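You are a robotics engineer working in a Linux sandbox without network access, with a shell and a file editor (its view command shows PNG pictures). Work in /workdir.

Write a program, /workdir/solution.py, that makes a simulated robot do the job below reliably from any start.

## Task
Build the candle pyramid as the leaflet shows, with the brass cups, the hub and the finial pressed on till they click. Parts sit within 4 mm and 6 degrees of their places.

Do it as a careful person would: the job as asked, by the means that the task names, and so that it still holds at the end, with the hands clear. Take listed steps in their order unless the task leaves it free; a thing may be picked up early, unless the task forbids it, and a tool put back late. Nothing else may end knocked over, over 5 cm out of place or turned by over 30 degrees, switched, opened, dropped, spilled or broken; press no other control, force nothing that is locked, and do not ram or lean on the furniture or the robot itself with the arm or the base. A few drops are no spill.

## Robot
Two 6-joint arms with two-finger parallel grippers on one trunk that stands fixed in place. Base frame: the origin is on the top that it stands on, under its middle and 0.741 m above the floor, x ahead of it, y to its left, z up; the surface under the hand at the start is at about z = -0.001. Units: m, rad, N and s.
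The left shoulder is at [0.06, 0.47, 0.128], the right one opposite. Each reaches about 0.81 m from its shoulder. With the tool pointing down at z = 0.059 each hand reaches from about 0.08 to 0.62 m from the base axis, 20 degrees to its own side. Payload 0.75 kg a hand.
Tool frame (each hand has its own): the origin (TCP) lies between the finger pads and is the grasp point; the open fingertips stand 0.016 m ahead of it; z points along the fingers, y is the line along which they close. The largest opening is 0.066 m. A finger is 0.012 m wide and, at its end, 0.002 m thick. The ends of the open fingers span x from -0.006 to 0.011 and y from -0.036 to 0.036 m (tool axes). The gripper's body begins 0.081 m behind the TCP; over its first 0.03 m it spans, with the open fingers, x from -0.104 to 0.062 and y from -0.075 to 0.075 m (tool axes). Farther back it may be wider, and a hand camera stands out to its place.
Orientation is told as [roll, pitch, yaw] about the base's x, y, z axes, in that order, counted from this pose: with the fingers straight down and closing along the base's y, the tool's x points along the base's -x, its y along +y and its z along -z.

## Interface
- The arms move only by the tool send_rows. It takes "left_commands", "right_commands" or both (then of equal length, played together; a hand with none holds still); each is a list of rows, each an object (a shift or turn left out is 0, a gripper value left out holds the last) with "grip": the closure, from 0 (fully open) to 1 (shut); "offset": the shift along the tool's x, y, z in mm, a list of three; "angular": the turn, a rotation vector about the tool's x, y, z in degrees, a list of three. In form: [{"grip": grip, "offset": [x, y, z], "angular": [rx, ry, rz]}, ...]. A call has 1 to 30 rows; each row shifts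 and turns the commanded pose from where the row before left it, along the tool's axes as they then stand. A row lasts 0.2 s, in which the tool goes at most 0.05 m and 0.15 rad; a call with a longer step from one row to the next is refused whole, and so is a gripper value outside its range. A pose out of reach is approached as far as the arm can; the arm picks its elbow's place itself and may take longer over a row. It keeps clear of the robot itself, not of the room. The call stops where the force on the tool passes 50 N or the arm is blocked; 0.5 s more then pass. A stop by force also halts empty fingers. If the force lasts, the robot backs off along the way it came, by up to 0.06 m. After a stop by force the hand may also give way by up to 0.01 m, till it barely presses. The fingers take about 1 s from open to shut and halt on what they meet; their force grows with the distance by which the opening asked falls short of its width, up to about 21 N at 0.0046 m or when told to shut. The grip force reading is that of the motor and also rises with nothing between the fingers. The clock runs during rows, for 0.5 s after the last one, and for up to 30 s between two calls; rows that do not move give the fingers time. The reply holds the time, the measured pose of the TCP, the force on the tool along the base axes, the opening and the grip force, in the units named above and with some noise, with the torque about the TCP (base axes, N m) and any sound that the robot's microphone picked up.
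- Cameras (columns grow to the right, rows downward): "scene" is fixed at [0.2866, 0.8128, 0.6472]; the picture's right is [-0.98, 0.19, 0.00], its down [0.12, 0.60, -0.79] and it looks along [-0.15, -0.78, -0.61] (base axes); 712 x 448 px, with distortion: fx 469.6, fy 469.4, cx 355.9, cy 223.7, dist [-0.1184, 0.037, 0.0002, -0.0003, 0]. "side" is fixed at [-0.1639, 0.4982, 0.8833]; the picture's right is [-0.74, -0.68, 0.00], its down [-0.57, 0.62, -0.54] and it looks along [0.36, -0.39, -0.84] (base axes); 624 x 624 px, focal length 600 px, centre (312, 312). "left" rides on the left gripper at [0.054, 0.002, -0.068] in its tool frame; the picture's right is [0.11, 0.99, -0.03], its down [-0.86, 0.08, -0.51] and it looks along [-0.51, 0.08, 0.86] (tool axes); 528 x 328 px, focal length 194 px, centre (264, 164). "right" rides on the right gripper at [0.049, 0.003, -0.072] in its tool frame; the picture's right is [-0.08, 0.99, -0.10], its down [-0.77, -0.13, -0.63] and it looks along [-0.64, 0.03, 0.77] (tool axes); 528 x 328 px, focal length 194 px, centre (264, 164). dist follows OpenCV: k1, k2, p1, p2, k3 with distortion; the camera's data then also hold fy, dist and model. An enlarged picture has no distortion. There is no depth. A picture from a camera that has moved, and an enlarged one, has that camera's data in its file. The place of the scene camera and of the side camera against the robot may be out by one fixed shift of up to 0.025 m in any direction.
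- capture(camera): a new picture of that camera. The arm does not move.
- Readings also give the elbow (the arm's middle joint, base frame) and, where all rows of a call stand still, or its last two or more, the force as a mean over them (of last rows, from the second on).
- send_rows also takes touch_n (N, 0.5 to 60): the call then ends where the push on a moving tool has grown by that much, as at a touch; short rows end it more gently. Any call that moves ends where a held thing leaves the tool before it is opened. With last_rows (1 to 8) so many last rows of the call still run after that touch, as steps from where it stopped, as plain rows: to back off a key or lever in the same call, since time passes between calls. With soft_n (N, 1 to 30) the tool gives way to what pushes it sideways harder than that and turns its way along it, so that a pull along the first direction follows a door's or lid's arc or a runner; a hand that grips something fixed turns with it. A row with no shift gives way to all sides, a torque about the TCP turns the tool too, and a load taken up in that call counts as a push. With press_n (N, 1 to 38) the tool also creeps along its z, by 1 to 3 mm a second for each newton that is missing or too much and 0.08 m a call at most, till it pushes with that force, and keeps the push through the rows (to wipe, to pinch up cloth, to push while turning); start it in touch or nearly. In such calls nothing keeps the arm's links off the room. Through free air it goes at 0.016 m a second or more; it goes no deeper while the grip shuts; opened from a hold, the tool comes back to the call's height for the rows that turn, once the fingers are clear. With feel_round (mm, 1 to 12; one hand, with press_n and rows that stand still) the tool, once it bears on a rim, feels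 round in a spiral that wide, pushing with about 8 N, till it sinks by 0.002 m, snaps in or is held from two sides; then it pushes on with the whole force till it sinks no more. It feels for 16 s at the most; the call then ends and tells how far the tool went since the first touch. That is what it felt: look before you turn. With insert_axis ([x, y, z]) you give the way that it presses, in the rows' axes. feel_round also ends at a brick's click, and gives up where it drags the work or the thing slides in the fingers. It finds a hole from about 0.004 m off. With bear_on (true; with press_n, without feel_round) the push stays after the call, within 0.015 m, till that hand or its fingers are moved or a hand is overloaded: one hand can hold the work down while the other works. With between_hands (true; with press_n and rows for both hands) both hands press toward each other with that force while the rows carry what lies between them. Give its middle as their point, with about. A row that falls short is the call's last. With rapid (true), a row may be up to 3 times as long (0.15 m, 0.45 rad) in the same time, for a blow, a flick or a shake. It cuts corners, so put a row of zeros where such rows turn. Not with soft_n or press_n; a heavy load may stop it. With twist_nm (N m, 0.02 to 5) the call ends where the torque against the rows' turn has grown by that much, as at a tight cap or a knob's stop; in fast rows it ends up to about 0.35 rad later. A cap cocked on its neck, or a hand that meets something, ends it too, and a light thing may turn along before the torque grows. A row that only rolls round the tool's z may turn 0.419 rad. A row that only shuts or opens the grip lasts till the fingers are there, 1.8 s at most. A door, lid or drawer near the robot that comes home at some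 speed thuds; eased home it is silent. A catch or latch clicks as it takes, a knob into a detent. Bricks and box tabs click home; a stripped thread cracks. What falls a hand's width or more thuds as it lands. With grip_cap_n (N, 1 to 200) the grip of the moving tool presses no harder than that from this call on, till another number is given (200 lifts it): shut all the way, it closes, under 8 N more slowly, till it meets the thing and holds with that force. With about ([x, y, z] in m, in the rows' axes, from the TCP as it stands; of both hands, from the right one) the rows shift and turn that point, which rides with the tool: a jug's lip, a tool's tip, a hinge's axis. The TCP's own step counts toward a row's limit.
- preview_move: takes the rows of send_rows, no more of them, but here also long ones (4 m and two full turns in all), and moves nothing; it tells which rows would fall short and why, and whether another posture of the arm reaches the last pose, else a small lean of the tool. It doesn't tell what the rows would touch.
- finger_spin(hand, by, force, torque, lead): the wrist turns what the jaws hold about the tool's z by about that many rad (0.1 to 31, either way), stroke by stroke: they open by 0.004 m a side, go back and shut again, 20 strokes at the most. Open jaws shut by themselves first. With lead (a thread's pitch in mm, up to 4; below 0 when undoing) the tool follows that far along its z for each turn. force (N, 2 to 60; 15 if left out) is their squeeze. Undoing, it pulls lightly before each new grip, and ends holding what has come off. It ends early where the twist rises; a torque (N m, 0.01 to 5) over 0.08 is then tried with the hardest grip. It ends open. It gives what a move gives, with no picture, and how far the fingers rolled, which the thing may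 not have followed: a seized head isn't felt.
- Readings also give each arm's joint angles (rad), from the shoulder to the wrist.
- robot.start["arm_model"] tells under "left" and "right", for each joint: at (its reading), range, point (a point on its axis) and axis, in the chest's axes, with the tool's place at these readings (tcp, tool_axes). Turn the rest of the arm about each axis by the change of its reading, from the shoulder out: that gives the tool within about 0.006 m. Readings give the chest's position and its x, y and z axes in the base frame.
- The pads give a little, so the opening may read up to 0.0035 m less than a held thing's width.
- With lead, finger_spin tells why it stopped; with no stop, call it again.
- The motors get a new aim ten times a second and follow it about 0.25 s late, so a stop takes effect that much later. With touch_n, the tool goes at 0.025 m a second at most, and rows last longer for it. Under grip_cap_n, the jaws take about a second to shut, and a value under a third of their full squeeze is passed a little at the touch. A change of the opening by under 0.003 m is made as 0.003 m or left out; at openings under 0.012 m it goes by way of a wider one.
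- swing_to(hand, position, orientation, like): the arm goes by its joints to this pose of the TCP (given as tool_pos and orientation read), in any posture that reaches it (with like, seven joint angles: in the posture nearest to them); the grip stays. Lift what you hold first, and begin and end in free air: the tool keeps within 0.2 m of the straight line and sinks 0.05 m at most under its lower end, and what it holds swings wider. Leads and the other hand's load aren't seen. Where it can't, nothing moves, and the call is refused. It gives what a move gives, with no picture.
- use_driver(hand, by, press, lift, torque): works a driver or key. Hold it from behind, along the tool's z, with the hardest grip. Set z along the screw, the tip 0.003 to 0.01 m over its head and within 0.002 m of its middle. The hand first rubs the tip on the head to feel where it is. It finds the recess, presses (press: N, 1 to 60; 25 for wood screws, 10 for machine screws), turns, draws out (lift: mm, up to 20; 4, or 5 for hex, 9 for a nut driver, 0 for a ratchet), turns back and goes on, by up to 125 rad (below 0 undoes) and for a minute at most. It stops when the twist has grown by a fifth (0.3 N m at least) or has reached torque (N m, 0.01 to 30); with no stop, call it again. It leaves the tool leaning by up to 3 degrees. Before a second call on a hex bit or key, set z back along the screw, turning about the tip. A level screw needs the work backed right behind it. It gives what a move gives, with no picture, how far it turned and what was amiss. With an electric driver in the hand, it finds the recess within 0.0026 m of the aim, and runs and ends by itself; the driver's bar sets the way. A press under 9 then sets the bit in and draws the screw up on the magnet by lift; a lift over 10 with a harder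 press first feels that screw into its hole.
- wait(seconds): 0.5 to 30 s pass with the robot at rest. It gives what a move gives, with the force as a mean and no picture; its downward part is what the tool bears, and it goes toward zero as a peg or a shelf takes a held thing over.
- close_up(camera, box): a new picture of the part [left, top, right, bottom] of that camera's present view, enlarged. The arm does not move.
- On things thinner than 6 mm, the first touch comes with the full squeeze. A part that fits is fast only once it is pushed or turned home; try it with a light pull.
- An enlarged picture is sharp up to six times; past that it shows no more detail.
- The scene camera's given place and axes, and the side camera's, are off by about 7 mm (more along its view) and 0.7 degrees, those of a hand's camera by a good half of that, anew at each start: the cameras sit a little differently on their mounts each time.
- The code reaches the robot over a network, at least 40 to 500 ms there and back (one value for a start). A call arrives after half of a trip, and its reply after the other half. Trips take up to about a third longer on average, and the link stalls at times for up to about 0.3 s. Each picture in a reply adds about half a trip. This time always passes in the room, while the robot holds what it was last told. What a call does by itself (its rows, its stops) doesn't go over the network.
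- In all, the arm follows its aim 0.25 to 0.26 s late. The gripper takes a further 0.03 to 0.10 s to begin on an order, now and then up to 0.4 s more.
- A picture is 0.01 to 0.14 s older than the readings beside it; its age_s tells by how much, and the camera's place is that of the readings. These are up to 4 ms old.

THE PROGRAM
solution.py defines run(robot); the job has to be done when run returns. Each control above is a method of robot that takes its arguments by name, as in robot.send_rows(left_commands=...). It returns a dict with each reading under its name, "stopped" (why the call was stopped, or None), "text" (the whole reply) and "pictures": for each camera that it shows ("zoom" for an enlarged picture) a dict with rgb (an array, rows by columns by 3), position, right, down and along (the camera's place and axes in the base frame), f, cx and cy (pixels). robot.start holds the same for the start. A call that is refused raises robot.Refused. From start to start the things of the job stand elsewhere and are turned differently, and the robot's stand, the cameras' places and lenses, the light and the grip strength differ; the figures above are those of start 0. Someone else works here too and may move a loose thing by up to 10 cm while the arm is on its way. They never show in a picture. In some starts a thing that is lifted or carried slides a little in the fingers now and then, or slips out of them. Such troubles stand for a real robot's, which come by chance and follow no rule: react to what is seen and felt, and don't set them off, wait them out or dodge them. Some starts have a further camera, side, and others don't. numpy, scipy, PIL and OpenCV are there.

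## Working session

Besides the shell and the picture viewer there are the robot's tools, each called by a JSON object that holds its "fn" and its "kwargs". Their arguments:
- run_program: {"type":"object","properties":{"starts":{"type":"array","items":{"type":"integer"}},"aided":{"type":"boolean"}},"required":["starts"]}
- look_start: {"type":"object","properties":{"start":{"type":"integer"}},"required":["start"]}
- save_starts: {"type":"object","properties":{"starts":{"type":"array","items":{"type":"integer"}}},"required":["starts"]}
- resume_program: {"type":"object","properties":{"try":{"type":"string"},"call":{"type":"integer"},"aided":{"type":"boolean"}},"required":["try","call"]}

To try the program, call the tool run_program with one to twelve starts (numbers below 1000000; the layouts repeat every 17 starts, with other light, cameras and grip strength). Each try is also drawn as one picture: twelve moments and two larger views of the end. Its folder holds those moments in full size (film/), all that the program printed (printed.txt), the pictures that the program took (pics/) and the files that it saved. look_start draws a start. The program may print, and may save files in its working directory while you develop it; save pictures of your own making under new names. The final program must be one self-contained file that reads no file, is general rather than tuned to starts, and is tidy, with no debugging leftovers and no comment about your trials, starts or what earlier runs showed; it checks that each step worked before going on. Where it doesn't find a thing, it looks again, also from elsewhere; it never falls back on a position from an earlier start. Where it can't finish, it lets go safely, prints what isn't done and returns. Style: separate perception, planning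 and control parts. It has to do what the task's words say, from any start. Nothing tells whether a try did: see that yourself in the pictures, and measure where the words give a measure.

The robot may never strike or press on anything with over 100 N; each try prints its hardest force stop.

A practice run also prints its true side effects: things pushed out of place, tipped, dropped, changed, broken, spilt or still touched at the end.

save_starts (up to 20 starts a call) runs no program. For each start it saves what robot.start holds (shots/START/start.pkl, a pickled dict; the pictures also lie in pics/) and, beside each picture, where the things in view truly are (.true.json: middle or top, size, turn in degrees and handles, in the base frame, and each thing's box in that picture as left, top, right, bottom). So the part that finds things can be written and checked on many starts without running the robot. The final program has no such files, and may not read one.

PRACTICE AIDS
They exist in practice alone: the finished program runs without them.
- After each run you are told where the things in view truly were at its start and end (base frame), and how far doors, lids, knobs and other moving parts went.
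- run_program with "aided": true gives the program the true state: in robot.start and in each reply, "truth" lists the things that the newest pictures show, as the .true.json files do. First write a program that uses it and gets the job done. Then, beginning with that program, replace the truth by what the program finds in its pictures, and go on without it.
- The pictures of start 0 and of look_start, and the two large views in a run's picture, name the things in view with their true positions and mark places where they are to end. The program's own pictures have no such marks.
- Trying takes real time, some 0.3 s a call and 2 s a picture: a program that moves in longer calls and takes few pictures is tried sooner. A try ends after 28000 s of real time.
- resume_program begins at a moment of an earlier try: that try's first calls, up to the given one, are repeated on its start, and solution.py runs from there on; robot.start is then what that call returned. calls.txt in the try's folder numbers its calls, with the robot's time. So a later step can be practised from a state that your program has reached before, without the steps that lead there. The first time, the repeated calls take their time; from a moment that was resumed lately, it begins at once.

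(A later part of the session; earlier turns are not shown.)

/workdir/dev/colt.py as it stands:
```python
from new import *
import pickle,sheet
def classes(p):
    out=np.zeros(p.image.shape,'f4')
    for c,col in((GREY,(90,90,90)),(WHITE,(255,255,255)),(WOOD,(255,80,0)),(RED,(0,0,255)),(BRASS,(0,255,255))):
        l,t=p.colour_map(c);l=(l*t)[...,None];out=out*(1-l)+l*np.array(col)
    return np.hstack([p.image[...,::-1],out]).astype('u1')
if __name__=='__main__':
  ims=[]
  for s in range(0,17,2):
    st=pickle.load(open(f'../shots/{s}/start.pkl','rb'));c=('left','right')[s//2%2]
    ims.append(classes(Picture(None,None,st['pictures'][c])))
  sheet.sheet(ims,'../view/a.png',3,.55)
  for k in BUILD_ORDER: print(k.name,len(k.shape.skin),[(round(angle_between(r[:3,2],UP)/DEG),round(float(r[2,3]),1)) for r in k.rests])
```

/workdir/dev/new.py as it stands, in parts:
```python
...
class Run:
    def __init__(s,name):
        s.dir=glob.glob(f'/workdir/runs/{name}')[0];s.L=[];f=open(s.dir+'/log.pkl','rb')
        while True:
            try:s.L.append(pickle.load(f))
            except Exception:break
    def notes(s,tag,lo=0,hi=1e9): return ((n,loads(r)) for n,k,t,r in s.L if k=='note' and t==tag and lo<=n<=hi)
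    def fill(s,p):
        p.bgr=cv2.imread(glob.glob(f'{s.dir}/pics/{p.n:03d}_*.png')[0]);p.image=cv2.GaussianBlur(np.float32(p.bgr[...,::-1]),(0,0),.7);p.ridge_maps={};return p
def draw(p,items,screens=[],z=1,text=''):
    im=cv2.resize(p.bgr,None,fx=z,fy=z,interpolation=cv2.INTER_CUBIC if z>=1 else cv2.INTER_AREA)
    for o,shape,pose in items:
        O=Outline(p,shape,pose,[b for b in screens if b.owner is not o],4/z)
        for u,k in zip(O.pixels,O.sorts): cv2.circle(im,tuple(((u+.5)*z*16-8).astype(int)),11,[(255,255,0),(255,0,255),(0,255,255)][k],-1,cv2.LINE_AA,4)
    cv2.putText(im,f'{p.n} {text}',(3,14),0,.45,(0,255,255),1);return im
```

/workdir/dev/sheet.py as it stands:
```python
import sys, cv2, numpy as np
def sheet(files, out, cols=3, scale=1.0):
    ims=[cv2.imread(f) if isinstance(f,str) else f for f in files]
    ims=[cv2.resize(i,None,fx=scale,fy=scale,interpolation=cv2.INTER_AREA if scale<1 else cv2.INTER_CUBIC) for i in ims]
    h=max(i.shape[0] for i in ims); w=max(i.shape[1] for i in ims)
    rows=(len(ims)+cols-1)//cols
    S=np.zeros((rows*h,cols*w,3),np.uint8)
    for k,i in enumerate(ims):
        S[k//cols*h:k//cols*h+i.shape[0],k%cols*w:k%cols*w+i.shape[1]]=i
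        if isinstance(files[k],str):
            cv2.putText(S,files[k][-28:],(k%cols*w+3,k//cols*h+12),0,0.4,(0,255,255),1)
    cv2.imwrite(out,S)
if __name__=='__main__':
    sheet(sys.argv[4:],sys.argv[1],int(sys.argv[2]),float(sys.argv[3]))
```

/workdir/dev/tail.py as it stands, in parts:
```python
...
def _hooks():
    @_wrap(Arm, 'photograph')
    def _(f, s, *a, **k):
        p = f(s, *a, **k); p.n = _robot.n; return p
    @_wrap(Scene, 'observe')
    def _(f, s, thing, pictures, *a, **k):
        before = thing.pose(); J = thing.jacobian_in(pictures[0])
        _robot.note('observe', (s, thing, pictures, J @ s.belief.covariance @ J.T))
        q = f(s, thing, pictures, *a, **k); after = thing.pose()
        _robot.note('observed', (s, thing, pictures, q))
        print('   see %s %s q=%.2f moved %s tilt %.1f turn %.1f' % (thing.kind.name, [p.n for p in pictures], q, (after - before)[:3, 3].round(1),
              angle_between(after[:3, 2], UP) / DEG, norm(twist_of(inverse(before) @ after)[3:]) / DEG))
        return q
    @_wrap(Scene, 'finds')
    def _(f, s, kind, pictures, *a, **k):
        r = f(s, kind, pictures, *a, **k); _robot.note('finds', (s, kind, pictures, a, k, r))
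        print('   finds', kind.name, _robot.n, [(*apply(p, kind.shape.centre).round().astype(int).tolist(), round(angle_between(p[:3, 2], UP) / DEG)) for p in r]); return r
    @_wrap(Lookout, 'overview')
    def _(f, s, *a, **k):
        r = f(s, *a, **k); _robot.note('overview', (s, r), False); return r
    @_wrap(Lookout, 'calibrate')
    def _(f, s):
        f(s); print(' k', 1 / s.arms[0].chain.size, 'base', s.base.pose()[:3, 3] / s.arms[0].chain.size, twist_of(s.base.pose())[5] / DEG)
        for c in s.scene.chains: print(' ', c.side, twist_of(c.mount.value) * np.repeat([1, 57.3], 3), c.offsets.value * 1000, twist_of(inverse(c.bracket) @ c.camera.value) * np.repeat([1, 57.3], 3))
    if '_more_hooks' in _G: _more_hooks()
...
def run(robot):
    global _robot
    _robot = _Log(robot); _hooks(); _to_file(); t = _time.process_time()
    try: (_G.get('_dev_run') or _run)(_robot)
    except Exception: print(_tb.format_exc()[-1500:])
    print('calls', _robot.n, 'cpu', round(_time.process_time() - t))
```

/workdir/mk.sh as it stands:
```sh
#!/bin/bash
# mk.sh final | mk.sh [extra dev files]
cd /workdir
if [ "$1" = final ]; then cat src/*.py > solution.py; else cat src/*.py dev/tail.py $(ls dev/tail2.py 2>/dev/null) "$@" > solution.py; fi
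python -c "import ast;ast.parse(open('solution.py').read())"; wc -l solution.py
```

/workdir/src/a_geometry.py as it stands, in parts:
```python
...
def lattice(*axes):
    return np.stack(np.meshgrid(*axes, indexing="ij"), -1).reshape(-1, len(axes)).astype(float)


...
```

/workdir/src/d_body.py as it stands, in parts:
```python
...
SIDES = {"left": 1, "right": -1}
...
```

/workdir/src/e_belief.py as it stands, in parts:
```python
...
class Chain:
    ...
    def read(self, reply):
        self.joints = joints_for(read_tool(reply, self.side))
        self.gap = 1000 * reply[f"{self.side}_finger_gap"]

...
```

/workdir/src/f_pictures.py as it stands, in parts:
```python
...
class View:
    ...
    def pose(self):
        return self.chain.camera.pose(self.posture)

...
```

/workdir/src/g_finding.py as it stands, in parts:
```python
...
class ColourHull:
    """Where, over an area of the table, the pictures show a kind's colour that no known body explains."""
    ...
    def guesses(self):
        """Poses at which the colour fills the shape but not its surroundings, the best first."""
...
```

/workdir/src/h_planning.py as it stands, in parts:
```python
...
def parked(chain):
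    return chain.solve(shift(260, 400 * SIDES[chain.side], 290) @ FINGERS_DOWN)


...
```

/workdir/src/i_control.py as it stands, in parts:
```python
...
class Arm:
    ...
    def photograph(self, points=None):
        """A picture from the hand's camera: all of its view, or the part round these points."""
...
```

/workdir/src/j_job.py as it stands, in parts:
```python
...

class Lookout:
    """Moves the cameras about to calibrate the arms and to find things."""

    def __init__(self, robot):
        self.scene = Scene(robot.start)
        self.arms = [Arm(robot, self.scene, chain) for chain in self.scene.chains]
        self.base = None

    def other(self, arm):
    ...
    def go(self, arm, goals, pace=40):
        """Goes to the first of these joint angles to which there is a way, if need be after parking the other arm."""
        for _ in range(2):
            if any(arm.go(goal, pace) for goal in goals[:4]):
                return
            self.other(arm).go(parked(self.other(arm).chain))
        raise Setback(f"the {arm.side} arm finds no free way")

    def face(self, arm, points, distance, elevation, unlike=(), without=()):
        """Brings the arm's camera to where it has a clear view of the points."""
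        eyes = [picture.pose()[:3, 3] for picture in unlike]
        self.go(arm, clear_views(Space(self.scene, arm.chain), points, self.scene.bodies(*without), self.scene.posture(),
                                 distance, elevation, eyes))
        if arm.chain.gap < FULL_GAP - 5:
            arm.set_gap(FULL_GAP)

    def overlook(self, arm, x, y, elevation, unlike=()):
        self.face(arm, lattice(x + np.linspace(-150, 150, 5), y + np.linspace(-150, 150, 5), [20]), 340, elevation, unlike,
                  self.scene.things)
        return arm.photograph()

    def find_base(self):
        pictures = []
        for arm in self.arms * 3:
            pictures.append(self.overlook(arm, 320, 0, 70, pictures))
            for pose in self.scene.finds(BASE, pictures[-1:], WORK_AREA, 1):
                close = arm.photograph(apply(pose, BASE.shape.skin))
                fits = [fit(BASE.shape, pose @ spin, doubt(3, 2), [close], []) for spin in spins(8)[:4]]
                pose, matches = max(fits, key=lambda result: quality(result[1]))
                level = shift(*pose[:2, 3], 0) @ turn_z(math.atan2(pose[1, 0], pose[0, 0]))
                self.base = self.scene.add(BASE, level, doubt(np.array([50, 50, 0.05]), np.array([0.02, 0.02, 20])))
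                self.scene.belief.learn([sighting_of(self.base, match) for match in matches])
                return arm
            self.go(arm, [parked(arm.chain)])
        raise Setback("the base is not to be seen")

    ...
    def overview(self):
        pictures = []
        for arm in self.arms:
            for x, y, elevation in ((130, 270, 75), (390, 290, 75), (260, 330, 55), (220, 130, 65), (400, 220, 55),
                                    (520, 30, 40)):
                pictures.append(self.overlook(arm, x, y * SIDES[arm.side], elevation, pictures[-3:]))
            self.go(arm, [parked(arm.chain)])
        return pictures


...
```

View /workdir/view/a.png

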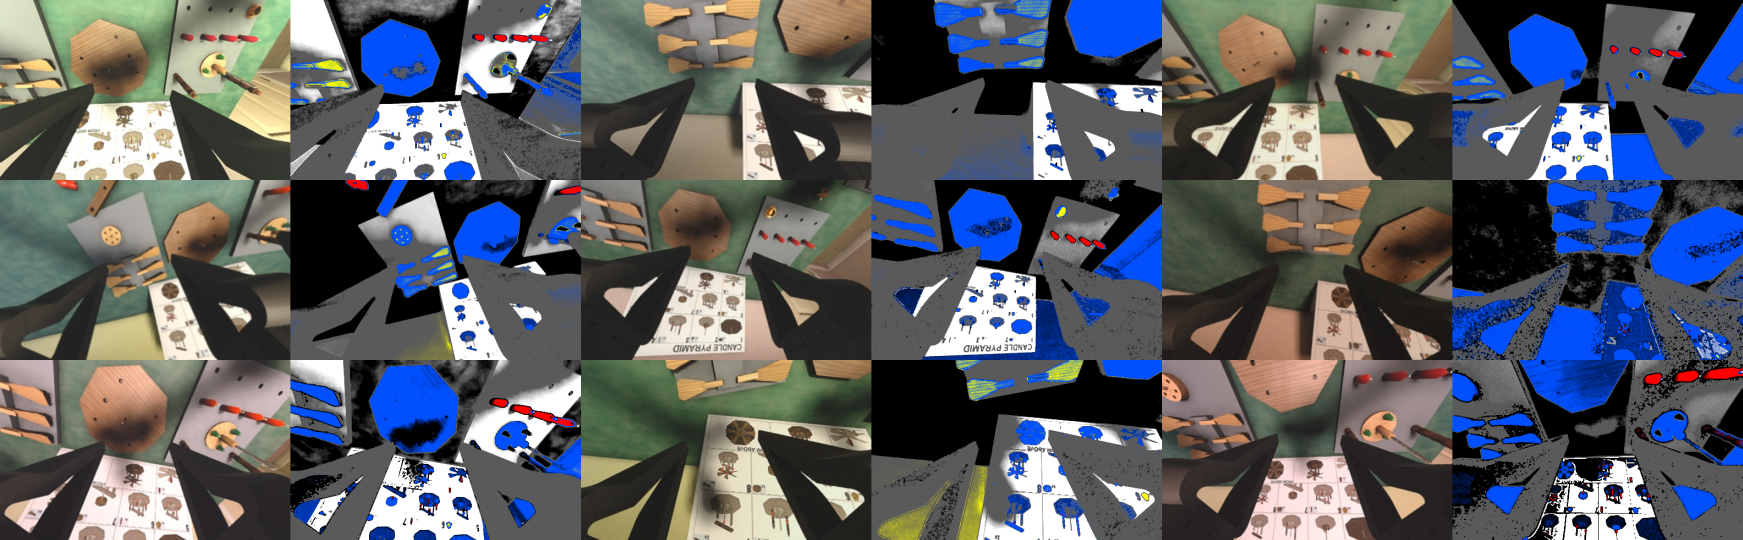

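```bash
cd /workdir && ls runs/012_start13/pics/*.png | xargs -n1 basename | tr '\n' ' '; head -12 runs/012_start13/calls.txt | cut -c1-100
```

```text
000_left.png 000_right.png 000_scene.png 000_side.png 008_left.png 013_right.png 014_zoom.png 018_zoom.png 023_zoom.png 027_zoom.png 031_zoom.png 034_zoom.png 037_zoom.png 043_zoom.png 049_zoom.png 053_zoom.png 056_zoom.png 060_zoom.png 065_zoom.png 069_zoom.png 074_zoom.png 078_zoom.png 081_zoom.png 085_zoom.png 088_zoom.png 092_zoom.png 097_zoom.png 099_zoom.png 103_zoom.png 108_left.png 110_left.png 114_left.png 117_left.png 121_left.png 124_left.png 129_right.png 131_right.png 135_right.png 137_right.png 141_right.png 143_right.png 1 0.9 s swing_to
2 5.2 s send_rows
3 6.2 s swing_to
4 11.9 s send_rows
5 16.4 s send_rows
6 16.7 s capture
7 21.5 s send_rows
8 27.9 s send_rows
9 28.0 s capture
10 28.5 s close_up
11 35.6 s send_rows
12 37.9 s send_rows
```

```bash
cd /workdir && python - <<'E'
s=open('dev/new.py').read()
s=s.replace("            except Exception:break\n","""            except Exception:break
        F=sorted(glob.glob(s.dir+'/pics/*.png'),key=lambda x:int(x.split('/')[-1].split('_')[0]));N=[n for n,k,t,r in s.L if k in('capture','close_up')]
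        s.files=dict(zip(N,F[len(F)-len(N):]))
""").replace("glob.glob(f'{s.dir}/pics/{p.n:03d}_*.png')[0]","s.files[p.n]")
open('dev/new.py','w').write(s)
import sys;sys.path.insert(0,'dev')
from new import *
R=Run('012_start13');n,(lo,P)=next(R.notes('overview'))
sheet([draw(R.fill(p),[],z=.75) for p in P],'view/a.png',4)
for p in P: print(p.n,p.pose()[:3,3].round(),end=' ')
E
```

```text
80 [177. 340. 322.] 82 [489. 199. 381.] 85 [379. 600. 336.] 88 [157.   2. 404.] 91 [145. 287. 300.] 94 [349. -79. 320.] 98 [ 162. -393.  389.] 100 [ 475. -451.  447.] 103 [ -48. -143.  321.] 105 [237.  40. 295.] 108 [385. -87. 309.] 110 [ 367. -378.  285.] 
```

View /workdir/view/a.png

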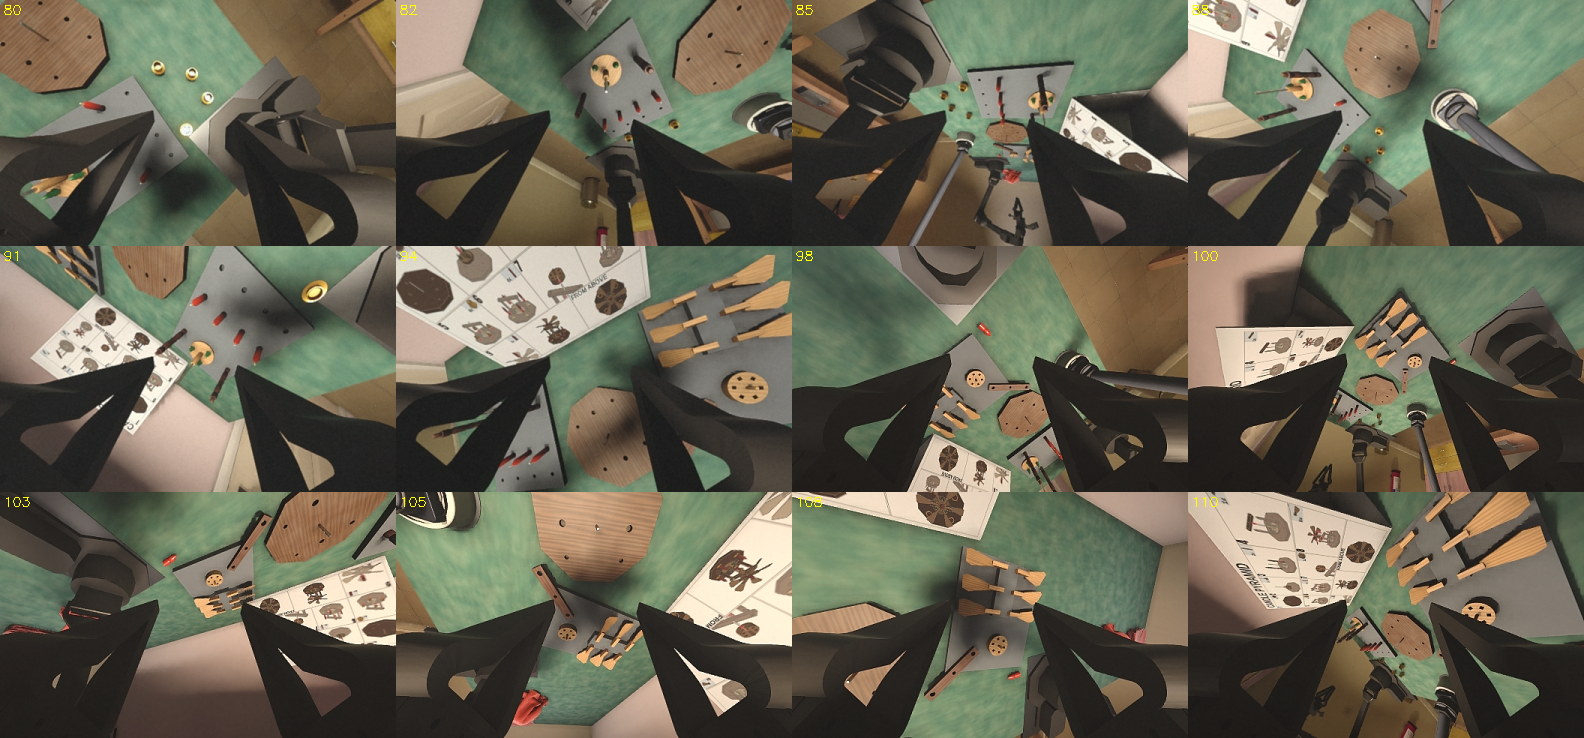

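```bash
cd /workdir && python - <<'E'
s=open('src/j_job.py').read()
old=s[s.index('    def overlook('):s.index('    def find_base')]
s=s.replace(old,'''    def overlook(self, arm, place, half, elevation, unlike=()):
        """A picture of the square of this half width round a place on the table."""
        points = lattice(*(middle + np.linspace(-half, half, 5) for middle in place), [20])
        self.face(arm, points, 300, elevation, unlike, self.scene.things)
        return arm.photograph(points)

''').replace("self.overlook(arm, 320, 0, 70, pictures)","self.overlook(arm, (320, 0), 200, 75, pictures)")
old=s[s.index("            for x, y, elevation in"):s.index("            self.go(arm, [parked(arm.chain)])\n        return pictures")]
s=s.replace(old,'''            for x, y, half, elevation in OVERVIEW:
                pictures.append(self.overlook(arm, (x, y * SIDES[arm.side]), half, elevation, pictures[-2:]))
''').replace('class Lookout:','''OVERVIEW = ((130, 300, 130, 75), (150, 200, 130, 60), (260, 320, 140, 55), (400, 330, 130, 75), (410, 220, 130, 60),
            (280, 200, 130, 75), (540, 30, 230, 45))


class Lookout:''')
open('src/j_job.py','w').write(s)
E
./mk.sh
```

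```text
1576 solution.py
```

{"fn": "run_program", "kwargs": {"starts": [18,19,20,21,22,23,24,25]}}

```text
start 18: the program ran to its end; ended at 109 s after 28 calls; force stops 0; side effects: none; picture: runs/013_start18/film.png
truly, at the start (base frame, m): pyramid base middle [0.333, 0.013, 0.031], turned -97.0 degrees; turntable middle [0.411, 0.293, 0.093], turned -86.0 degrees; turned pillar middle [0.418, 0.362, 0.077], turned -173.0 degrees; turned pillar middle [0.41, 0.179, 0.077], turned -74.0 degrees; cross beam middle [0.136, -0.143, 0.004], turned -92.0 degrees; slim red candle middle [0.297, 0.367, 0.042], turned -148.0 degrees; slim red candle middle [0.295, 0.306, 0.042], turned -78.0 degrees; slim red candle middle [0.292, 0.245, 0.042], turned 99.0 degrees; slim red candle middle [0.289, 0.184, 0.042], turned 149.0 degrees; wooden vane middle [0.337, -0.186, 0.036], turned 88.0 degrees; wooden vane middle [0.331, -0.316, 0.036], turned -92.0 degrees; wooden vane middle [0.392, -0.189, 0.036], turned 88.0 degrees; wooden vane middle [0.387, -0.319, 0.036], turned -92.0 degrees; wooden vane middle [0.448, -0.191, 0.036], turned 88.0 degrees; wooden vane middle [0.443, -0.321, 0.036], turned -92.0 degrees; brass candle cup middle [0.232, 0.37, 0.021], turned 97.0 degrees
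truly, at the end (base frame, m): pyramid base middle [0.333, 0.013, 0.031], turned -97.0 degrees; turntable middle [0.411, 0.293, 0.093], turned -86.0 degrees; turned pillar middle [0.418, 0.362, 0.077], turned -173.0 degrees; turned pillar middle [0.41, 0.179, 0.077], turned -74.0 degrees; cross beam middle [0.136, -0.143, 0.004], turned -92.0 degrees; slim red candle middle [0.297, 0.367, 0.042], turned -148.0 degrees; slim red candle middle [0.295, 0.306, 0.042], turned -78.0 degrees; slim red candle middle [0.292, 0.245, 0.042], turned 99.0 degrees; slim red candle middle [0.289, 0.184, 0.042], turned 149.0 degrees; wooden vane middle [0.337, -0.186, 0.036], turned 88.0 degrees; wooden vane middle [0.331, -0.316, 0.036], turned -92.0 degrees; wooden vane middle [0.392, -0.189, 0.036], turned 88.0 degrees; wooden vane middle [0.387, -0.319, 0.036], turned -92.0 degrees; wooden vane middle [0.448, -0.191, 0.036], turned 88.0 degrees; wooden vane middle [0.443, -0.321, 0.036], turned -92.0 degrees; brass candle cup middle [0.232, 0.37, 0.021], turned 97.0 degrees
Traceback (most recent call last):
  File "solution.py", line 1574, in run
    try: (_G.get('_dev_run') or _run)(_robot)
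         ~~~~~~~~~~~~~~~~~~~~~~~~~~~~^^^^^^^^
  File "solution.py", line 1490, in run
    lookout.calibrate()
    ~~~~~~~~~~~~~~~~~^^
  File "solution.py", line 1536, in <lambda>
    f = getattr(cls, name); setattr(cls, name, lambda *a, **k: g(f, *a, **k))
                                                               ~^^^^^^^^^^^^
  File "solution.py", line 1560, in _
    f(s); print(' k', 1 / s.arms[0].chain.size, 'base', s.base.pose()[:3, 3] / s.arms[0].chain.size, twist_of(s.base.pose())[5] / DEG)
    ~^^^
  File "solution.py", line 1465, in calibrate
    first = self.find_base()
  File "solution.py", line 1460, in find_base
    raise Setback("the base is not to be seen")
<run_path>.Setback: the base is not to be seen

calls 28 cpu 2

start 19: the program ran to its end; ended at 326 s after 96 calls; force stops 0; side effects: none; picture: runs/013_start19/film.png
truly, at the start (base frame, m): pyramid base middle [0.288, 0.028, 0.026], turned -100.0 degrees; turntable middle [0.388, 0.305, 0.088], turned 179.0 degrees; turned pillar middle [0.402, 0.383, 0.072], turned -119.0 degrees; turned pillar middle [0.383, 0.199, 0.072], turned 38.0 degrees; cross beam middle [0.09, -0.233, 0.01], turned 151.0 degrees; slim red candle middle [0.28, 0.396, 0.037], turned -75.0 degrees; slim red candle middle [0.273, 0.334, 0.037], turned -120.0 degrees; slim red candle middle [0.267, 0.273, 0.037], turned -109.0 degrees; slim red candle middle [0.26, 0.211, 0.037], turned 69.0 degrees; wooden vane middle [0.3, -0.187, 0.031], turned 93.0 degrees; wooden vane middle [0.307, -0.319, 0.031], turned -87.0 degrees; wooden vane middle [0.357, -0.184, 0.031], turned 93.0 degrees; wooden vane middle [0.363, -0.316, 0.031], turned -87.0 degrees; wooden vane middle [0.413,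 -0.182, 0.031], turned 93.0 degrees; wooden vane middle [0.42, -0.314, 0.031], turned -87.0 degrees; brass candle cup middle [0.025, 0.223, 0.006], turned -87.0 degrees
truly, at the end (base frame, m): pyramid base middle [0.288, 0.028, 0.026], turned -100.0 degrees; turntable middle [0.388, 0.305, 0.088], turned 179.0 degrees; turned pillar middle [0.402, 0.383, 0.072], turned -119.0 degrees; turned pillar middle [0.383, 0.199, 0.072], turned 38.0 degrees; cross beam middle [0.09, -0.233, 0.01], turned 151.0 degrees; slim red candle middle [0.28, 0.396, 0.037], turned -75.0 degrees; slim red candle middle [0.273, 0.334, 0.037], turned -120.0 degrees; slim red candle middle [0.267, 0.273, 0.037], turned -109.0 degrees; slim red candle middle [0.26, 0.211, 0.037], turned 69.0 degrees; wooden vane middle [0.3, -0.187, 0.031], turned 93.0 degrees; wooden vane middle [0.307, -0.319, 0.031], turned -87.0 degrees; wooden vane middle [0.357, -0.184, 0.031], turned 93.0 degrees; wooden vane middle [0.363, -0.316, 0.031], turned -87.0 degrees; wooden vane middle [0.413, -0.182, 0.031], turned 93.0 degrees; wooden vane middle [0.42, -0.314, 0.031], turned -87.0 degrees; brass candle cup middle [0.025, 0.223, 0.006], turned -87.0 degrees
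s, name); setattr(cls, name, lambda *a, **k: g(f, *a, **k))
                                                               ~^^^^^^^^^^^^
  File "solution.py", line 1557, in _
    r = f(s, *a, **k); _robot.note('overview', (s, r), False); return r
  File "solution.py", line 1483, in overview
    pictures.append(self.overlook(arm, (x, y * SIDES[arm.side]), half, elevation, pictures[-2:]))
                    ~~~~~~~~~~~~~^^^^^^^^^^^^^^^^^^^^^^^^^^^^^^^^^^^^^^^^^^^^^^^^^^^^^^^^^^^^^^^
  File "solution.py", line 1444, in overlook
    self.face(arm, points, 300, elevation, unlike, self.scene.things)
    ~~~~~~~~~^^^^^^^^^^^^^^^^^^^^^^^^^^^^^^^^^^^^^^^^^^^^^^^^^^^^^^^^
  File "solution.py", line 1436, in face
    self.go(arm, clear_views(Space(self.scene, arm.chain), points, self.scene.bodies(*without), self.scene.posture(),
    ~~~~~~~^^^^^^^^^^^^^^^^^^^^^^^^^^^^^^^^^^^^^^^^^^^^^^^^^^^^^^^^^^^^^^^^^^^^^^^^^^^^^^^^^^^^^^^^^^^^^^^^^^^^^^^^^^
                             distance, elevation, eyes))
                             ^^^^^^^^^^^^^^^^^^^^^^^^^^^
  File "solution.py", line 1428, in go
    if any(arm.go(goal, pace) for goal in goals[:4]):
       ~~~^^^^^^^^^^^^^^^^^^^^^^^^^^^^^^^^^^^^^^^^^^
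  File "solution.py", line 1428, in <genexpr>
    if any(arm.go(goal, pace) for goal in goals[:4]):
           ~~~~~~^^^^^^^^^^^^
  File "solution.py", line 1381, in go
    raise Setback(f"the {self.side} arm fell short of its goal")
<run_path>.Setback: the right arm fell short of its goal

calls 96 cpu 4

start 20: the program ran to its end; ended at 299 s after 93 calls; force stops 0; side effects: none; picture: runs/013_start20/film.png
truly, at the start (base frame, m): pyramid base middle [0.268, 0.0, 0.025], turned -93.0 degrees; turntable middle [0.372, 0.277, 0.081], turned -170.0 degrees; turned pillar middle [0.418, 0.339, 0.067], turned -45.0 degrees; turned pillar middle [0.413, 0.172, 0.067], turned 48.0 degrees; cross beam middle [0.041, -0.133, 0.0], turned -174.0 degrees; slim red candle middle [0.307, 0.342, 0.035], turned 63.0 degrees; slim red candle middle [0.306, 0.287, 0.035], turned 171.0 degrees; slim red candle middle [0.304, 0.231, 0.035], turned 23.0 degrees; slim red candle middle [0.302, 0.175, 0.035], turned 122.0 degrees; wooden vane middle [0.271, -0.22, 0.03], turned 80.0 degrees; wooden vane middle [0.249, -0.337, 0.03], turned -100.0 degrees; wooden vane middle [0.321, -0.229, 0.03], turned 80.0 degrees; wooden vane middle [0.299, -0.346, 0.03], turned -100.0 degrees; wooden vane middle [0.371, -0.238, 0.03], turned 80.0 degrees; wooden vane middle [0.349, -0.355, 0.03], turned -100.0 degrees; brass candle cup middle [0.248, 0.344, 0.016], turned 152.0 degrees
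truly, at the end (base frame, m): pyramid base middle [0.268, 0.0, 0.025], turned -93.0 degrees; turntable middle [0.372, 0.277, 0.081], turned -170.0 degrees; turned pillar middle [0.418, 0.339, 0.067], turned -45.0 degrees; turned pillar middle [0.413, 0.172, 0.067], turned 48.0 degrees; cross beam middle [0.041, -0.133, 0.0], turned -174.0 degrees; slim red candle middle [0.307, 0.342, 0.035], turned 63.0 degrees; slim red candle middle [0.306, 0.287, 0.035], turned 171.0 degrees; slim red candle middle [0.304, 0.231, 0.035], turned 23.0 degrees; slim red candle middle [0.302, 0.175, 0.035], turned 122.0 degrees; wooden vane middle [0.271, -0.22, 0.03], turned 80.0 degrees; wooden vane middle [0.249, -0.337, 0.03], turned -100.0 degrees; wooden vane middle [0.321, -0.229, 0.03], turned 80.0 degrees; wooden vane middle [0.299, -0.346, 0.03], turned -100.0 degrees; wooden vane middle [0.371, -0.238, 0.03], turned 80.0 degrees; wooden vane middle [0.349, -0.355, 0.03], turned -100.0 degrees; brass candle cup middle [0.248, 0.344, 0.016], turned 152.0 degrees
last):
  File "solution.py", line 1574, in run
    try: (_G.get('_dev_run') or _run)(_robot)
         ~~~~~~~~~~~~~~~~~~~~~~~~~~~~^^^^^^^^
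  File "solution.py", line 1491, in run
    lookout.overview()
    ~~~~~~~~~~~~~~~~^^
  File "solution.py", line 1536, in <lambda>
    f = getattr(cls, name); setattr(cls, name, lambda *a, **k: g(f, *a, **k))
                                                               ~^^^^^^^^^^^^
  File "solution.py", line 1557, in _
    r = f(s, *a, **k); _robot.note('overview', (s, r), False); return r
  File "solution.py", line 1483, in overview
    pictures.append(self.overlook(arm, (x, y * SIDES[arm.side]), half, elevation, pictures[-2:]))
                    ~~~~~~~~~~~~~^^^^^^^^^^^^^^^^^^^^^^^^^^^^^^^^^^^^^^^^^^^^^^^^^^^^^^^^^^^^^^^
  File "solution.py", line 1444, in overlook
    self.face(arm, points, 300, elevation, unlike, self.scene.things)
    ~~~~~~~~~^^^^^^^^^^^^^^^^^^^^^^^^^^^^^^^^^^^^^^^^^^^^^^^^^^^^^^^^
  File "solution.py", line 1436, in face
    self.go(arm, clear_views(Space(self.scene, arm.chain), points, self.scene.bodies(*without), self.scene.posture(),
    ~~~~~~~^^^^^^^^^^^^^^^^^^^^^^^^^^^^^^^^^^^^^^^^^^^^^^^^^^^^^^^^^^^^^^^^^^^^^^^^^^^^^^^^^^^^^^^^^^^^^^^^^^^^^^^^^^
                             distance, elevation, eyes))
                             ^^^^^^^^^^^^^^^^^^^^^^^^^^^
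  File "solution.py", line 1431, in go
    raise Setback(f"the {arm.side} arm finds no free way")
<run_path>.Setback: the left arm finds no free way

calls 93 cpu 4

start 21: the program ran to its end; ended at 345 s after 100 calls; force stops 0; side effects: none; picture: runs/013_start21/film.png
truly, at the start (base frame, m): pyramid base middle [0.371, 0.094, 0.026], turned -70.0 degrees; turntable middle [0.458, 0.352, 0.08], turned 89.0 degrees; turned pillar middle [0.48, 0.413, 0.067], turned -82.0 degrees; turned pillar middle [0.455, 0.254, 0.067], turned 119.0 degrees; cross beam middle [0.174, -0.102, 0.002], turned 103.0 degrees; slim red candle middle [0.375, 0.429, 0.036], turned 71.0 degrees; slim red candle middle [0.367, 0.376, 0.036], turned -155.0 degrees; slim red candle middle [0.358, 0.323, 0.036], turned -148.0 degrees; slim red candle middle [0.35, 0.27, 0.036], turned -100.0 degrees; wooden vane middle [0.351, -0.122, 0.031], turned 89.0 degrees; wooden vane middle [0.35, -0.237, 0.031], turned -91.0 degrees; wooden vane middle [0.4, -0.123, 0.031], turned 89.0 degrees; wooden vane middle [0.398, -0.238, 0.031], turned -91.0 degrees; wooden vane middle [0.449, -0.124, 0.031], turned 89.0 degrees; wooden vane middle [0.447, -0.238, 0.031], turned -91.0 degrees; brass candle cup middle [0.082, 0.343, 0.009], turned -35.0 degrees
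truly, at the end (base frame, m): pyramid base middle [0.371, 0.094, 0.026], turned -70.0 degrees; turntable middle [0.458, 0.352, 0.08], turned 89.0 degrees; turned pillar middle [0.48, 0.413, 0.067], turned -82.0 degrees; turned pillar middle [0.455, 0.254, 0.067], turned 119.0 degrees; cross beam middle [0.174, -0.102, 0.002], turned 103.0 degrees; slim red candle middle [0.375, 0.429, 0.036], turned 71.0 degrees; slim red candle middle [0.367, 0.376, 0.036], turned -155.0 degrees; slim red candle middle [0.358, 0.323, 0.036], turned -148.0 degrees; slim red candle middle [0.35, 0.27, 0.036], turned -100.0 degrees; wooden vane middle [0.351, -0.122, 0.031], turned 89.0 degrees; wooden vane middle [0.35, -0.237, 0.031], turned -91.0 degrees; wooden vane middle [0.4, -0.123, 0.031], turned 89.0 degrees; wooden vane middle [0.398, -0.238, 0.031], turned -91.0 degrees; wooden vane middle [0.449, -0.124, 0.031], turned 89.0 degrees; wooden vane middle [0.447, -0.238, 0.031], turned -91.0 degrees; brass candle cup middle [0.082, 0.343, 0.009], turned -35.0 degrees
last):
  File "solution.py", line 1574, in run
    try: (_G.get('_dev_run') or _run)(_robot)
         ~~~~~~~~~~~~~~~~~~~~~~~~~~~~^^^^^^^^
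  File "solution.py", line 1491, in run
    lookout.overview()
    ~~~~~~~~~~~~~~~~^^
  File "solution.py", line 1536, in <lambda>
    f = getattr(cls, name); setattr(cls, name, lambda *a, **k: g(f, *a, **k))
                                                               ~^^^^^^^^^^^^
  File "solution.py", line 1557, in _
    r = f(s, *a, **k); _robot.note('overview', (s, r), False); return r
  File "solution.py", line 1483, in overview
    pictures.append(self.overlook(arm, (x, y * SIDES[arm.side]), half, elevation, pictures[-2:]))
                    ~~~~~~~~~~~~~^^^^^^^^^^^^^^^^^^^^^^^^^^^^^^^^^^^^^^^^^^^^^^^^^^^^^^^^^^^^^^^
  File "solution.py", line 1444, in overlook
    self.face(arm, points, 300, elevation, unlike, self.scene.things)
    ~~~~~~~~~^^^^^^^^^^^^^^^^^^^^^^^^^^^^^^^^^^^^^^^^^^^^^^^^^^^^^^^^
  File "solution.py", line 1436, in face
    self.go(arm, clear_views(Space(self.scene, arm.chain), points, self.scene.bodies(*without), self.scene.posture(),
    ~~~~~~~^^^^^^^^^^^^^^^^^^^^^^^^^^^^^^^^^^^^^^^^^^^^^^^^^^^^^^^^^^^^^^^^^^^^^^^^^^^^^^^^^^^^^^^^^^^^^^^^^^^^^^^^^^
                             distance, elevation, eyes))
                             ^^^^^^^^^^^^^^^^^^^^^^^^^^^
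  File "solution.py", line 1431, in go
    raise Setback(f"the {arm.side} arm finds no free way")
<run_path>.Setback: the left arm finds no free way

calls 100 cpu 5

start 22: the program ran to its end; ended at 404 s after 117 calls; force stops 0; side effects: none; picture: runs/013_start22/film.png
truly, at the start (base frame, m): pyramid base middle [0.297, 0.053, 0.033], turned -88.0 degrees; turntable middle [0.375, 0.327, 0.095], turned -87.0 degrees; turned pillar middle [0.401, 0.391, 0.079], turned -90.0 degrees; turned pillar middle [0.408, 0.207, 0.079], turned 128.0 degrees; cross beam middle [0.25, -0.126, 0.024], turned -51.0 degrees; slim red candle middle [0.279, 0.385, 0.044], turned -14.0 degrees; slim red candle middle [0.282, 0.324, 0.044], turned -16.0 degrees; slim red candle middle [0.285, 0.263, 0.044], turned -29.0 degrees; slim red candle middle [0.287, 0.202, 0.044], turned 176.0 degrees; wooden vane middle [0.356, -0.134, 0.038], turned 92.0 degrees; wooden vane middle [0.361, -0.265, 0.038], turned -88.0 degrees; wooden vane middle [0.412, -0.132, 0.038], turned 92.0 degrees; wooden vane middle [0.417, -0.263, 0.038], turned -88.0 degrees; wooden vane middle [0.467, -0.13, 0.038], turned 92.0 degrees; wooden vane middle [0.473, -0.26, 0.038], turned -88.0 degrees; brass candle cup middle [0.059, 0.216, 0.013], turned -157.0 degrees
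truly, at the end (base frame, m): pyramid base middle [0.297, 0.053, 0.033], turned -88.0 degrees; turntable middle [0.375, 0.327, 0.095], turned -87.0 degrees; turned pillar middle [0.401, 0.391, 0.079], turned -90.0 degrees; turned pillar middle [0.408, 0.207, 0.079], turned 128.0 degrees; cross beam middle [0.25, -0.126, 0.024], turned -51.0 degrees; slim red candle middle [0.279, 0.385, 0.044], turned -14.0 degrees; slim red candle middle [0.282, 0.324, 0.044], turned -16.0 degrees; slim red candle middle [0.285, 0.263, 0.044], turned -29.0 degrees; slim red candle middle [0.287, 0.202, 0.044], turned 176.0 degrees; wooden vane middle [0.356, -0.134, 0.038], turned 92.0 degrees; wooden vane middle [0.361, -0.265, 0.038], turned -88.0 degrees; wooden vane middle [0.412, -0.132, 0.038], turned 92.0 degrees; wooden vane middle [0.417, -0.263, 0.038], turned -88.0 degrees; wooden vane middle [0.467, -0.13, 0.038], turned 92.0 degrees; wooden vane middle [0.473, -0.26, 0.038], turned -88.0 degrees; brass candle cup middle [0.059, 0.216, 0.013], turned -157.0 degrees
calls 117 cpu 5

start 23: the program ran to its end; ended at 418 s after 111 calls; force stops 0; side effects: none; picture: runs/013_start23/film.png
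truly, at the start (base frame, m): pyramid base middle [0.386, 0.055, 0.025], turned -76.0 degrees; turntable middle [0.383, 0.315, 0.084], turned 153.0 degrees; turned pillar middle [0.383, 0.414, 0.069], turned -85.0 degrees; turned pillar middle [0.386, 0.237, 0.069], turned 63.0 degrees; cross beam middle [0.214, -0.206, 0.008], turned 131.0 degrees; slim red candle middle [0.266, 0.412, 0.035], turned 73.0 degrees; slim red candle middle [0.267, 0.353, 0.035], turned 128.0 degrees; slim red candle middle [0.268, 0.294, 0.035], turned 119.0 degrees; slim red candle middle [0.269, 0.235, 0.035], turned -170.0 degrees; wooden vane middle [0.399, -0.129, 0.029], turned 103.0 degrees; wooden vane middle [0.428, -0.251, 0.029], turned -77.0 degrees; wooden vane middle [0.452, -0.117, 0.029], turned 103.0 degrees; wooden vane middle [0.48, -0.239, 0.029], turned -77.0 degrees; wooden vane middle [0.504, -0.105, 0.029], turned 103.0 degrees; wooden vane middle [0.532, -0.227, 0.029], turned -77.0 degrees; brass candle cup middle [0.156, 0.25, 0.006], turned 78.0 degrees
truly, at the end (base frame, m): pyramid base middle [0.386, 0.055, 0.025], turned -76.0 degrees; turntable middle [0.383, 0.315, 0.084], turned 153.0 degrees; turned pillar middle [0.383, 0.414, 0.069], turned -85.0 degrees; turned pillar middle [0.386, 0.237, 0.069], turned 63.0 degrees; cross beam middle [0.214, -0.206, 0.008], turned 131.0 degrees; slim red candle middle [0.266, 0.412, 0.035], turned 73.0 degrees; slim red candle middle [0.267, 0.353, 0.035], turned 128.0 degrees; slim red candle middle [0.268, 0.294, 0.035], turned 119.0 degrees; slim red candle middle [0.269, 0.235, 0.035], turned -170.0 degrees; wooden vane middle [0.399, -0.129, 0.029], turned 103.0 degrees; wooden vane middle [0.428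, -0.251, 0.029], turned -77.0 degrees; wooden vane middle [0.452, -0.117, 0.029], turned 103.0 degrees; wooden vane middle [0.48, -0.239, 0.029], turned -77.0 degrees; wooden vane middle [0.504, -0.105, 0.029], turned 103.0 degrees; wooden vane middle [0.532, -0.227, 0.029], turned -77.0 degrees; brass candle cup middle [0.156, 0.25, 0.006], turned 78.0 degrees
calls 111 cpu 5

start 24: the program ran to its end; ended at 359 s after 107 calls; force stops 0; side effects: none; picture: runs/013_start24/film.png
truly, at the start (base frame, m): pyramid base middle [0.287, 0.011, 0.026], turned -114.0 degrees; turntable middle [0.408, 0.262, 0.084], turned -115.0 degrees; turned pillar middle [0.421, 0.328, 0.069], turned -94.0 degrees; turned pillar middle [0.39, 0.158, 0.069], turned -64.0 degrees; cross beam middle [0.03, -0.223, 0.009], turned -157.0 degrees; slim red candle middle [0.309, 0.349, 0.036], turned 46.0 degrees; slim red candle middle [0.298, 0.292, 0.036], turned -155.0 degrees; slim red candle middle [0.288, 0.235, 0.036], turned 65.0 degrees; slim red candle middle [0.278, 0.178, 0.036], turned -5.0 degrees; wooden vane middle [0.251, -0.179, 0.03], turned 88.0 degrees; wooden vane middle [0.246, -0.302, 0.03], turned -92.0 degrees; wooden vane middle [0.304, -0.181, 0.03], turned 88.0 degrees; wooden vane middle [0.299, -0.304, 0.03], turned -92.0 degrees; wooden vane middle [0.357, -0.183, 0.03], turned 88.0 degrees; wooden vane middle [0.352, -0.306, 0.03], turned -92.0 degrees; brass candle cup middle [0.248, 0.36, 0.016], turned 66.0 degrees
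truly, at the end (base frame, m): pyramid base middle [0.287, 0.011, 0.026], turned -114.0 degrees; turntable middle [0.408, 0.262, 0.084], turned -115.0 degrees; turned pillar middle [0.421, 0.328, 0.069], turned -94.0 degrees; turned pillar middle [0.39, 0.158, 0.069], turned -64.0 degrees; cross beam middle [0.03, -0.223, 0.009], turned -157.0 degrees; slim red candle middle [0.309, 0.349, 0.036], turned 46.0 degrees; slim red candle middle [0.298, 0.292, 0.036], turned -155.0 degrees; slim red candle middle [0.288, 0.235, 0.036], turned 65.0 degrees; slim red candle middle [0.278, 0.178, 0.036], turned -5.0 degrees; wooden vane middle [0.251, -0.179, 0.03], turned 88.0 degrees; wooden vane middle [0.246, -0.302, 0.03], turned -92.0 degrees; wooden vane middle [0.304, -0.181, 0.03], turned 88.0 degrees; wooden vane middle [0.299, -0.304, 0.03], turned -92.0 degrees; wooden vane middle [0.357, -0.183, 0.03], turned 88.0 degrees; wooden vane middle [0.352, -0.306, 0.03], turned -92.0 degrees; brass candle cup middle [0.248, 0.36, 0.016], turned 66.0 degrees
calls 107 cpu 4

start 25: the program ran to its end; ended at 335 s after 105 calls; force stops 0; side effects: none; picture: runs/013_start25/film.png
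truly, at the start (base frame, m): pyramid base middle [0.356, -0.033, 0.023], turned -91.0 degrees; turntable middle [0.469, 0.241, 0.08], turned 163.0 degrees; turned pillar middle [0.442, 0.343, 0.066], turned 0.0 degrees; turned pillar middle [0.436, 0.171, 0.066], turned -139.0 degrees; cross beam middle [0.087, -0.199, 0.006], turned -27.0 degrees; slim red candle middle [0.328, 0.347, 0.033], turned -105.0 degrees; slim red candle middle [0.326, 0.29, 0.033], turned 53.0 degrees; slim red candle middle [0.324, 0.232, 0.033], turned -136.0 degrees; slim red candle middle [0.322, 0.175, 0.033], turned 143.0 degrees; wooden vane middle [0.309, -0.22, 0.027], turned 80.0 degrees; wooden vane middle [0.289, -0.341, 0.027], turned -100.0 degrees; wooden vane middle [0.361, -0.229, 0.027], turned 80.0 degrees; wooden vane middle [0.34, -0.349, 0.027], turned -100.0 degrees; wooden vane middle [0.412, -0.237, 0.027], turned 80.0 degrees; wooden vane middle [0.392, -0.358, 0.027], turned -100.0 degrees; brass candle cup middle [0.195, 0.312, 0.004], turned 84.0 degrees
truly, at the end (base frame, m): pyramid base middle [0.356, -0.033, 0.023], turned -91.0 degrees; turntable middle [0.469, 0.241, 0.08], turned 163.0 degrees; turned pillar middle [0.442, 0.343, 0.066], turned 0.0 degrees; turned pillar middle [0.436, 0.171, 0.066], turned -139.0 degrees; cross beam middle [0.087, -0.199, 0.006], turned -27.0 degrees; slim red candle middle [0.328, 0.347, 0.033], turned -105.0 degrees; slim red candle middle [0.326, 0.29, 0.033], turned 53.0 degrees; slim red candle middle [0.324, 0.232, 0.033], turned -136.0 degrees; slim red candle middle [0.322, 0.175, 0.033], turned 143.0 degrees; wooden vane middle [0.309, -0.22, 0.027], turned 80.0 degrees; wooden vane middle [0.289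, -0.341, 0.027], turned -100.0 degrees; wooden vane middle [0.361, -0.229, 0.027], turned 80.0 degrees; wooden vane middle [0.34, -0.349, 0.027], turned -100.0 degrees; wooden vane middle [0.412, -0.237, 0.027], turned 80.0 degrees; wooden vane middle [0.392, -0.358, 0.027], turned -100.0 degrees; brass candle cup middle [0.195, 0.312, 0.004], turned 84.0 degrees
ast):
  File "solution.py", line 1574, in run
    try: (_G.get('_dev_run') or _run)(_robot)
         ~~~~~~~~~~~~~~~~~~~~~~~~~~~~^^^^^^^^
  File "solution.py", line 1491, in run
    lookout.overview()
    ~~~~~~~~~~~~~~~~^^
  File "solution.py", line 1536, in <lambda>
    f = getattr(cls, name); setattr(cls, name, lambda *a, **k: g(f, *a, **k))
                                                               ~^^^^^^^^^^^^
  File "solution.py", line 1557, in _
    r = f(s, *a, **k); _robot.note('overview', (s, r), False); return r
  File "solution.py", line 1483, in overview
    pictures.append(self.overlook(arm, (x, y * SIDES[arm.side]), half, elevation, pictures[-2:]))
                    ~~~~~~~~~~~~~^^^^^^^^^^^^^^^^^^^^^^^^^^^^^^^^^^^^^^^^^^^^^^^^^^^^^^^^^^^^^^^
  File "solution.py", line 1444, in overlook
    self.face(arm, points, 300, elevation, unlike, self.scene.things)
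    ~~~~~~~~~^^^^^^^^^^^^^^^^^^^^^^^^^^^^^^^^^^^^^^^^^^^^^^^^^^^^^^^^
  File "solution.py", line 1436, in face
    self.go(arm, clear_views(Space(self.scene, arm.chain), points, self.scene.bodies(*without), self.scene.posture(),
    ~~~~~~~^^^^^^^^^^^^^^^^^^^^^^^^^^^^^^^^^^^^^^^^^^^^^^^^^^^^^^^^^^^^^^^^^^^^^^^^^^^^^^^^^^^^^^^^^^^^^^^^^^^^^^^^^^
                             distance, elevation, eyes))
                             ^^^^^^^^^^^^^^^^^^^^^^^^^^^
  File "solution.py", line 1431, in go
    raise Setback(f"the {arm.side} arm finds no free way")
<run_path>.Setback: the right arm finds no free way

calls 105 cpu 5
```

```bash
cd /workdir && sed -i 's/print(_tb.format_exc()\[-1500:\])/print(" " + _tb.format_exc()); print("CRASH", _tb.format_exc()[-160:].strip())/' dev/tail.py && python - <<'E'
import sys;sys.path.insert(0,'dev')
from new import *
from colt import classes
R=Run('013_start19')
for n,k,t,r in R.L[-2:]: print(n,k,len(t.get('right_commands',[])),r['text'][:700])
R=Run('013_start18');ims=[]
for n,(s,kind,P,a,k,r) in list(R.notes('finds'))[:4]:
    p=R.fill(P[0]);ims.append(classes(p));G=ColourHull(kind,P,a[0],[]).guesses();print(p.chain.tint,[(round(float(g.score),2),g.pose[:2,3]) for g in G[:2]])
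sheet(ims,'view/a.png',2,.7)
E
```

```text
95 send_rows 0 t: 321.3
left_tool_pos: [0.276, 0.4298, 0.303]
left_orientation: [0.023, -0.018, 0.005]
left_contact_force: [1.6, -0.7, 2.9]
left_torque: [0.02, 0.02, 0.01]
left_finger_gap: 0.0659
left_gripper_force: 0.0
left_joint angles: [0.206, -0.435, 0.0, 1.745, -0.026, 1.82, 0.204]
left_elbow: [-0.0109, 0.485, 0.425]
right_tool_pos: [0.2692, -0.423, 0.3039]
right_orientation: [0.054, 0.059, 0.032]
right_contact_force: [-1.1, 0.2, -0.7]
right_torque: [0.01, -0.01, 0.02]
right_finger_gap: 0.0659
right_gripper_force: 0.0
right_joint angles: [0.164, -0.414, 0.0, 1.728, 0.065, 1.88, 0.15]
right_elbow: [-0.005, -0.4811, 0.4272]
left joints allow a turn about the tool's z of: [3.142, -2.793]
chest position: 
96 send_rows 18 t: 325.7
left_tool_pos: [0.2757, 0.4299, 0.3032]
left_orientation: [0.021, -0.018, 0.005]
left_contact_force: [1.7, -1.2, 1.7]
left_torque: [0.02, -0.01, 0.06]
left_finger_gap: 0.0659
left_gripper_force: 0.1
left_joint angles: [0.206, -0.436, 0.0, 1.745, -0.026, 1.82, 0.204]
left_elbow: [-0.0109, 0.485, 0.425]
right_tool_pos: [0.1059, -0.3727, 0.3024]
right_orientation: [0.517, 0.169, -0.239]
right_contact_force: [0.8, 1.7, 2.0]
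right_torque: [-0.02, -0.01, -0.02]
right_finger_gap: 0.0659
right_gripper_force: 0.1
right_joint angles: [-0.108, -0.991, 0.0, 2.108, 0.606, 2.035, 0.45]
right_elbow: [-0.1569, -0.4459, 0.3418]
right joints allow a turn about the tool's z of: [2.618, -3.491]
chest p
[ 0.01 -0.01  0.  ] [(0.51, array([334.21,  -6.33])), (0.49, array([343.65, -20.5 ]))]
[-0.03  0.06 -0.04] [(0.58, array([334.21,  12.56])), (0.57, array([334.21,  12.56]))]
[ 0.01 -0.01  0.  ] [(0.53, array([357.82, -11.05])), (0.51, array([353.1 ,  -6.33]))]
[-0.03  0.06 -0.04] [(0.61, array([334.21,  12.56])), (0.61, array([334.21,  17.29]))]
```

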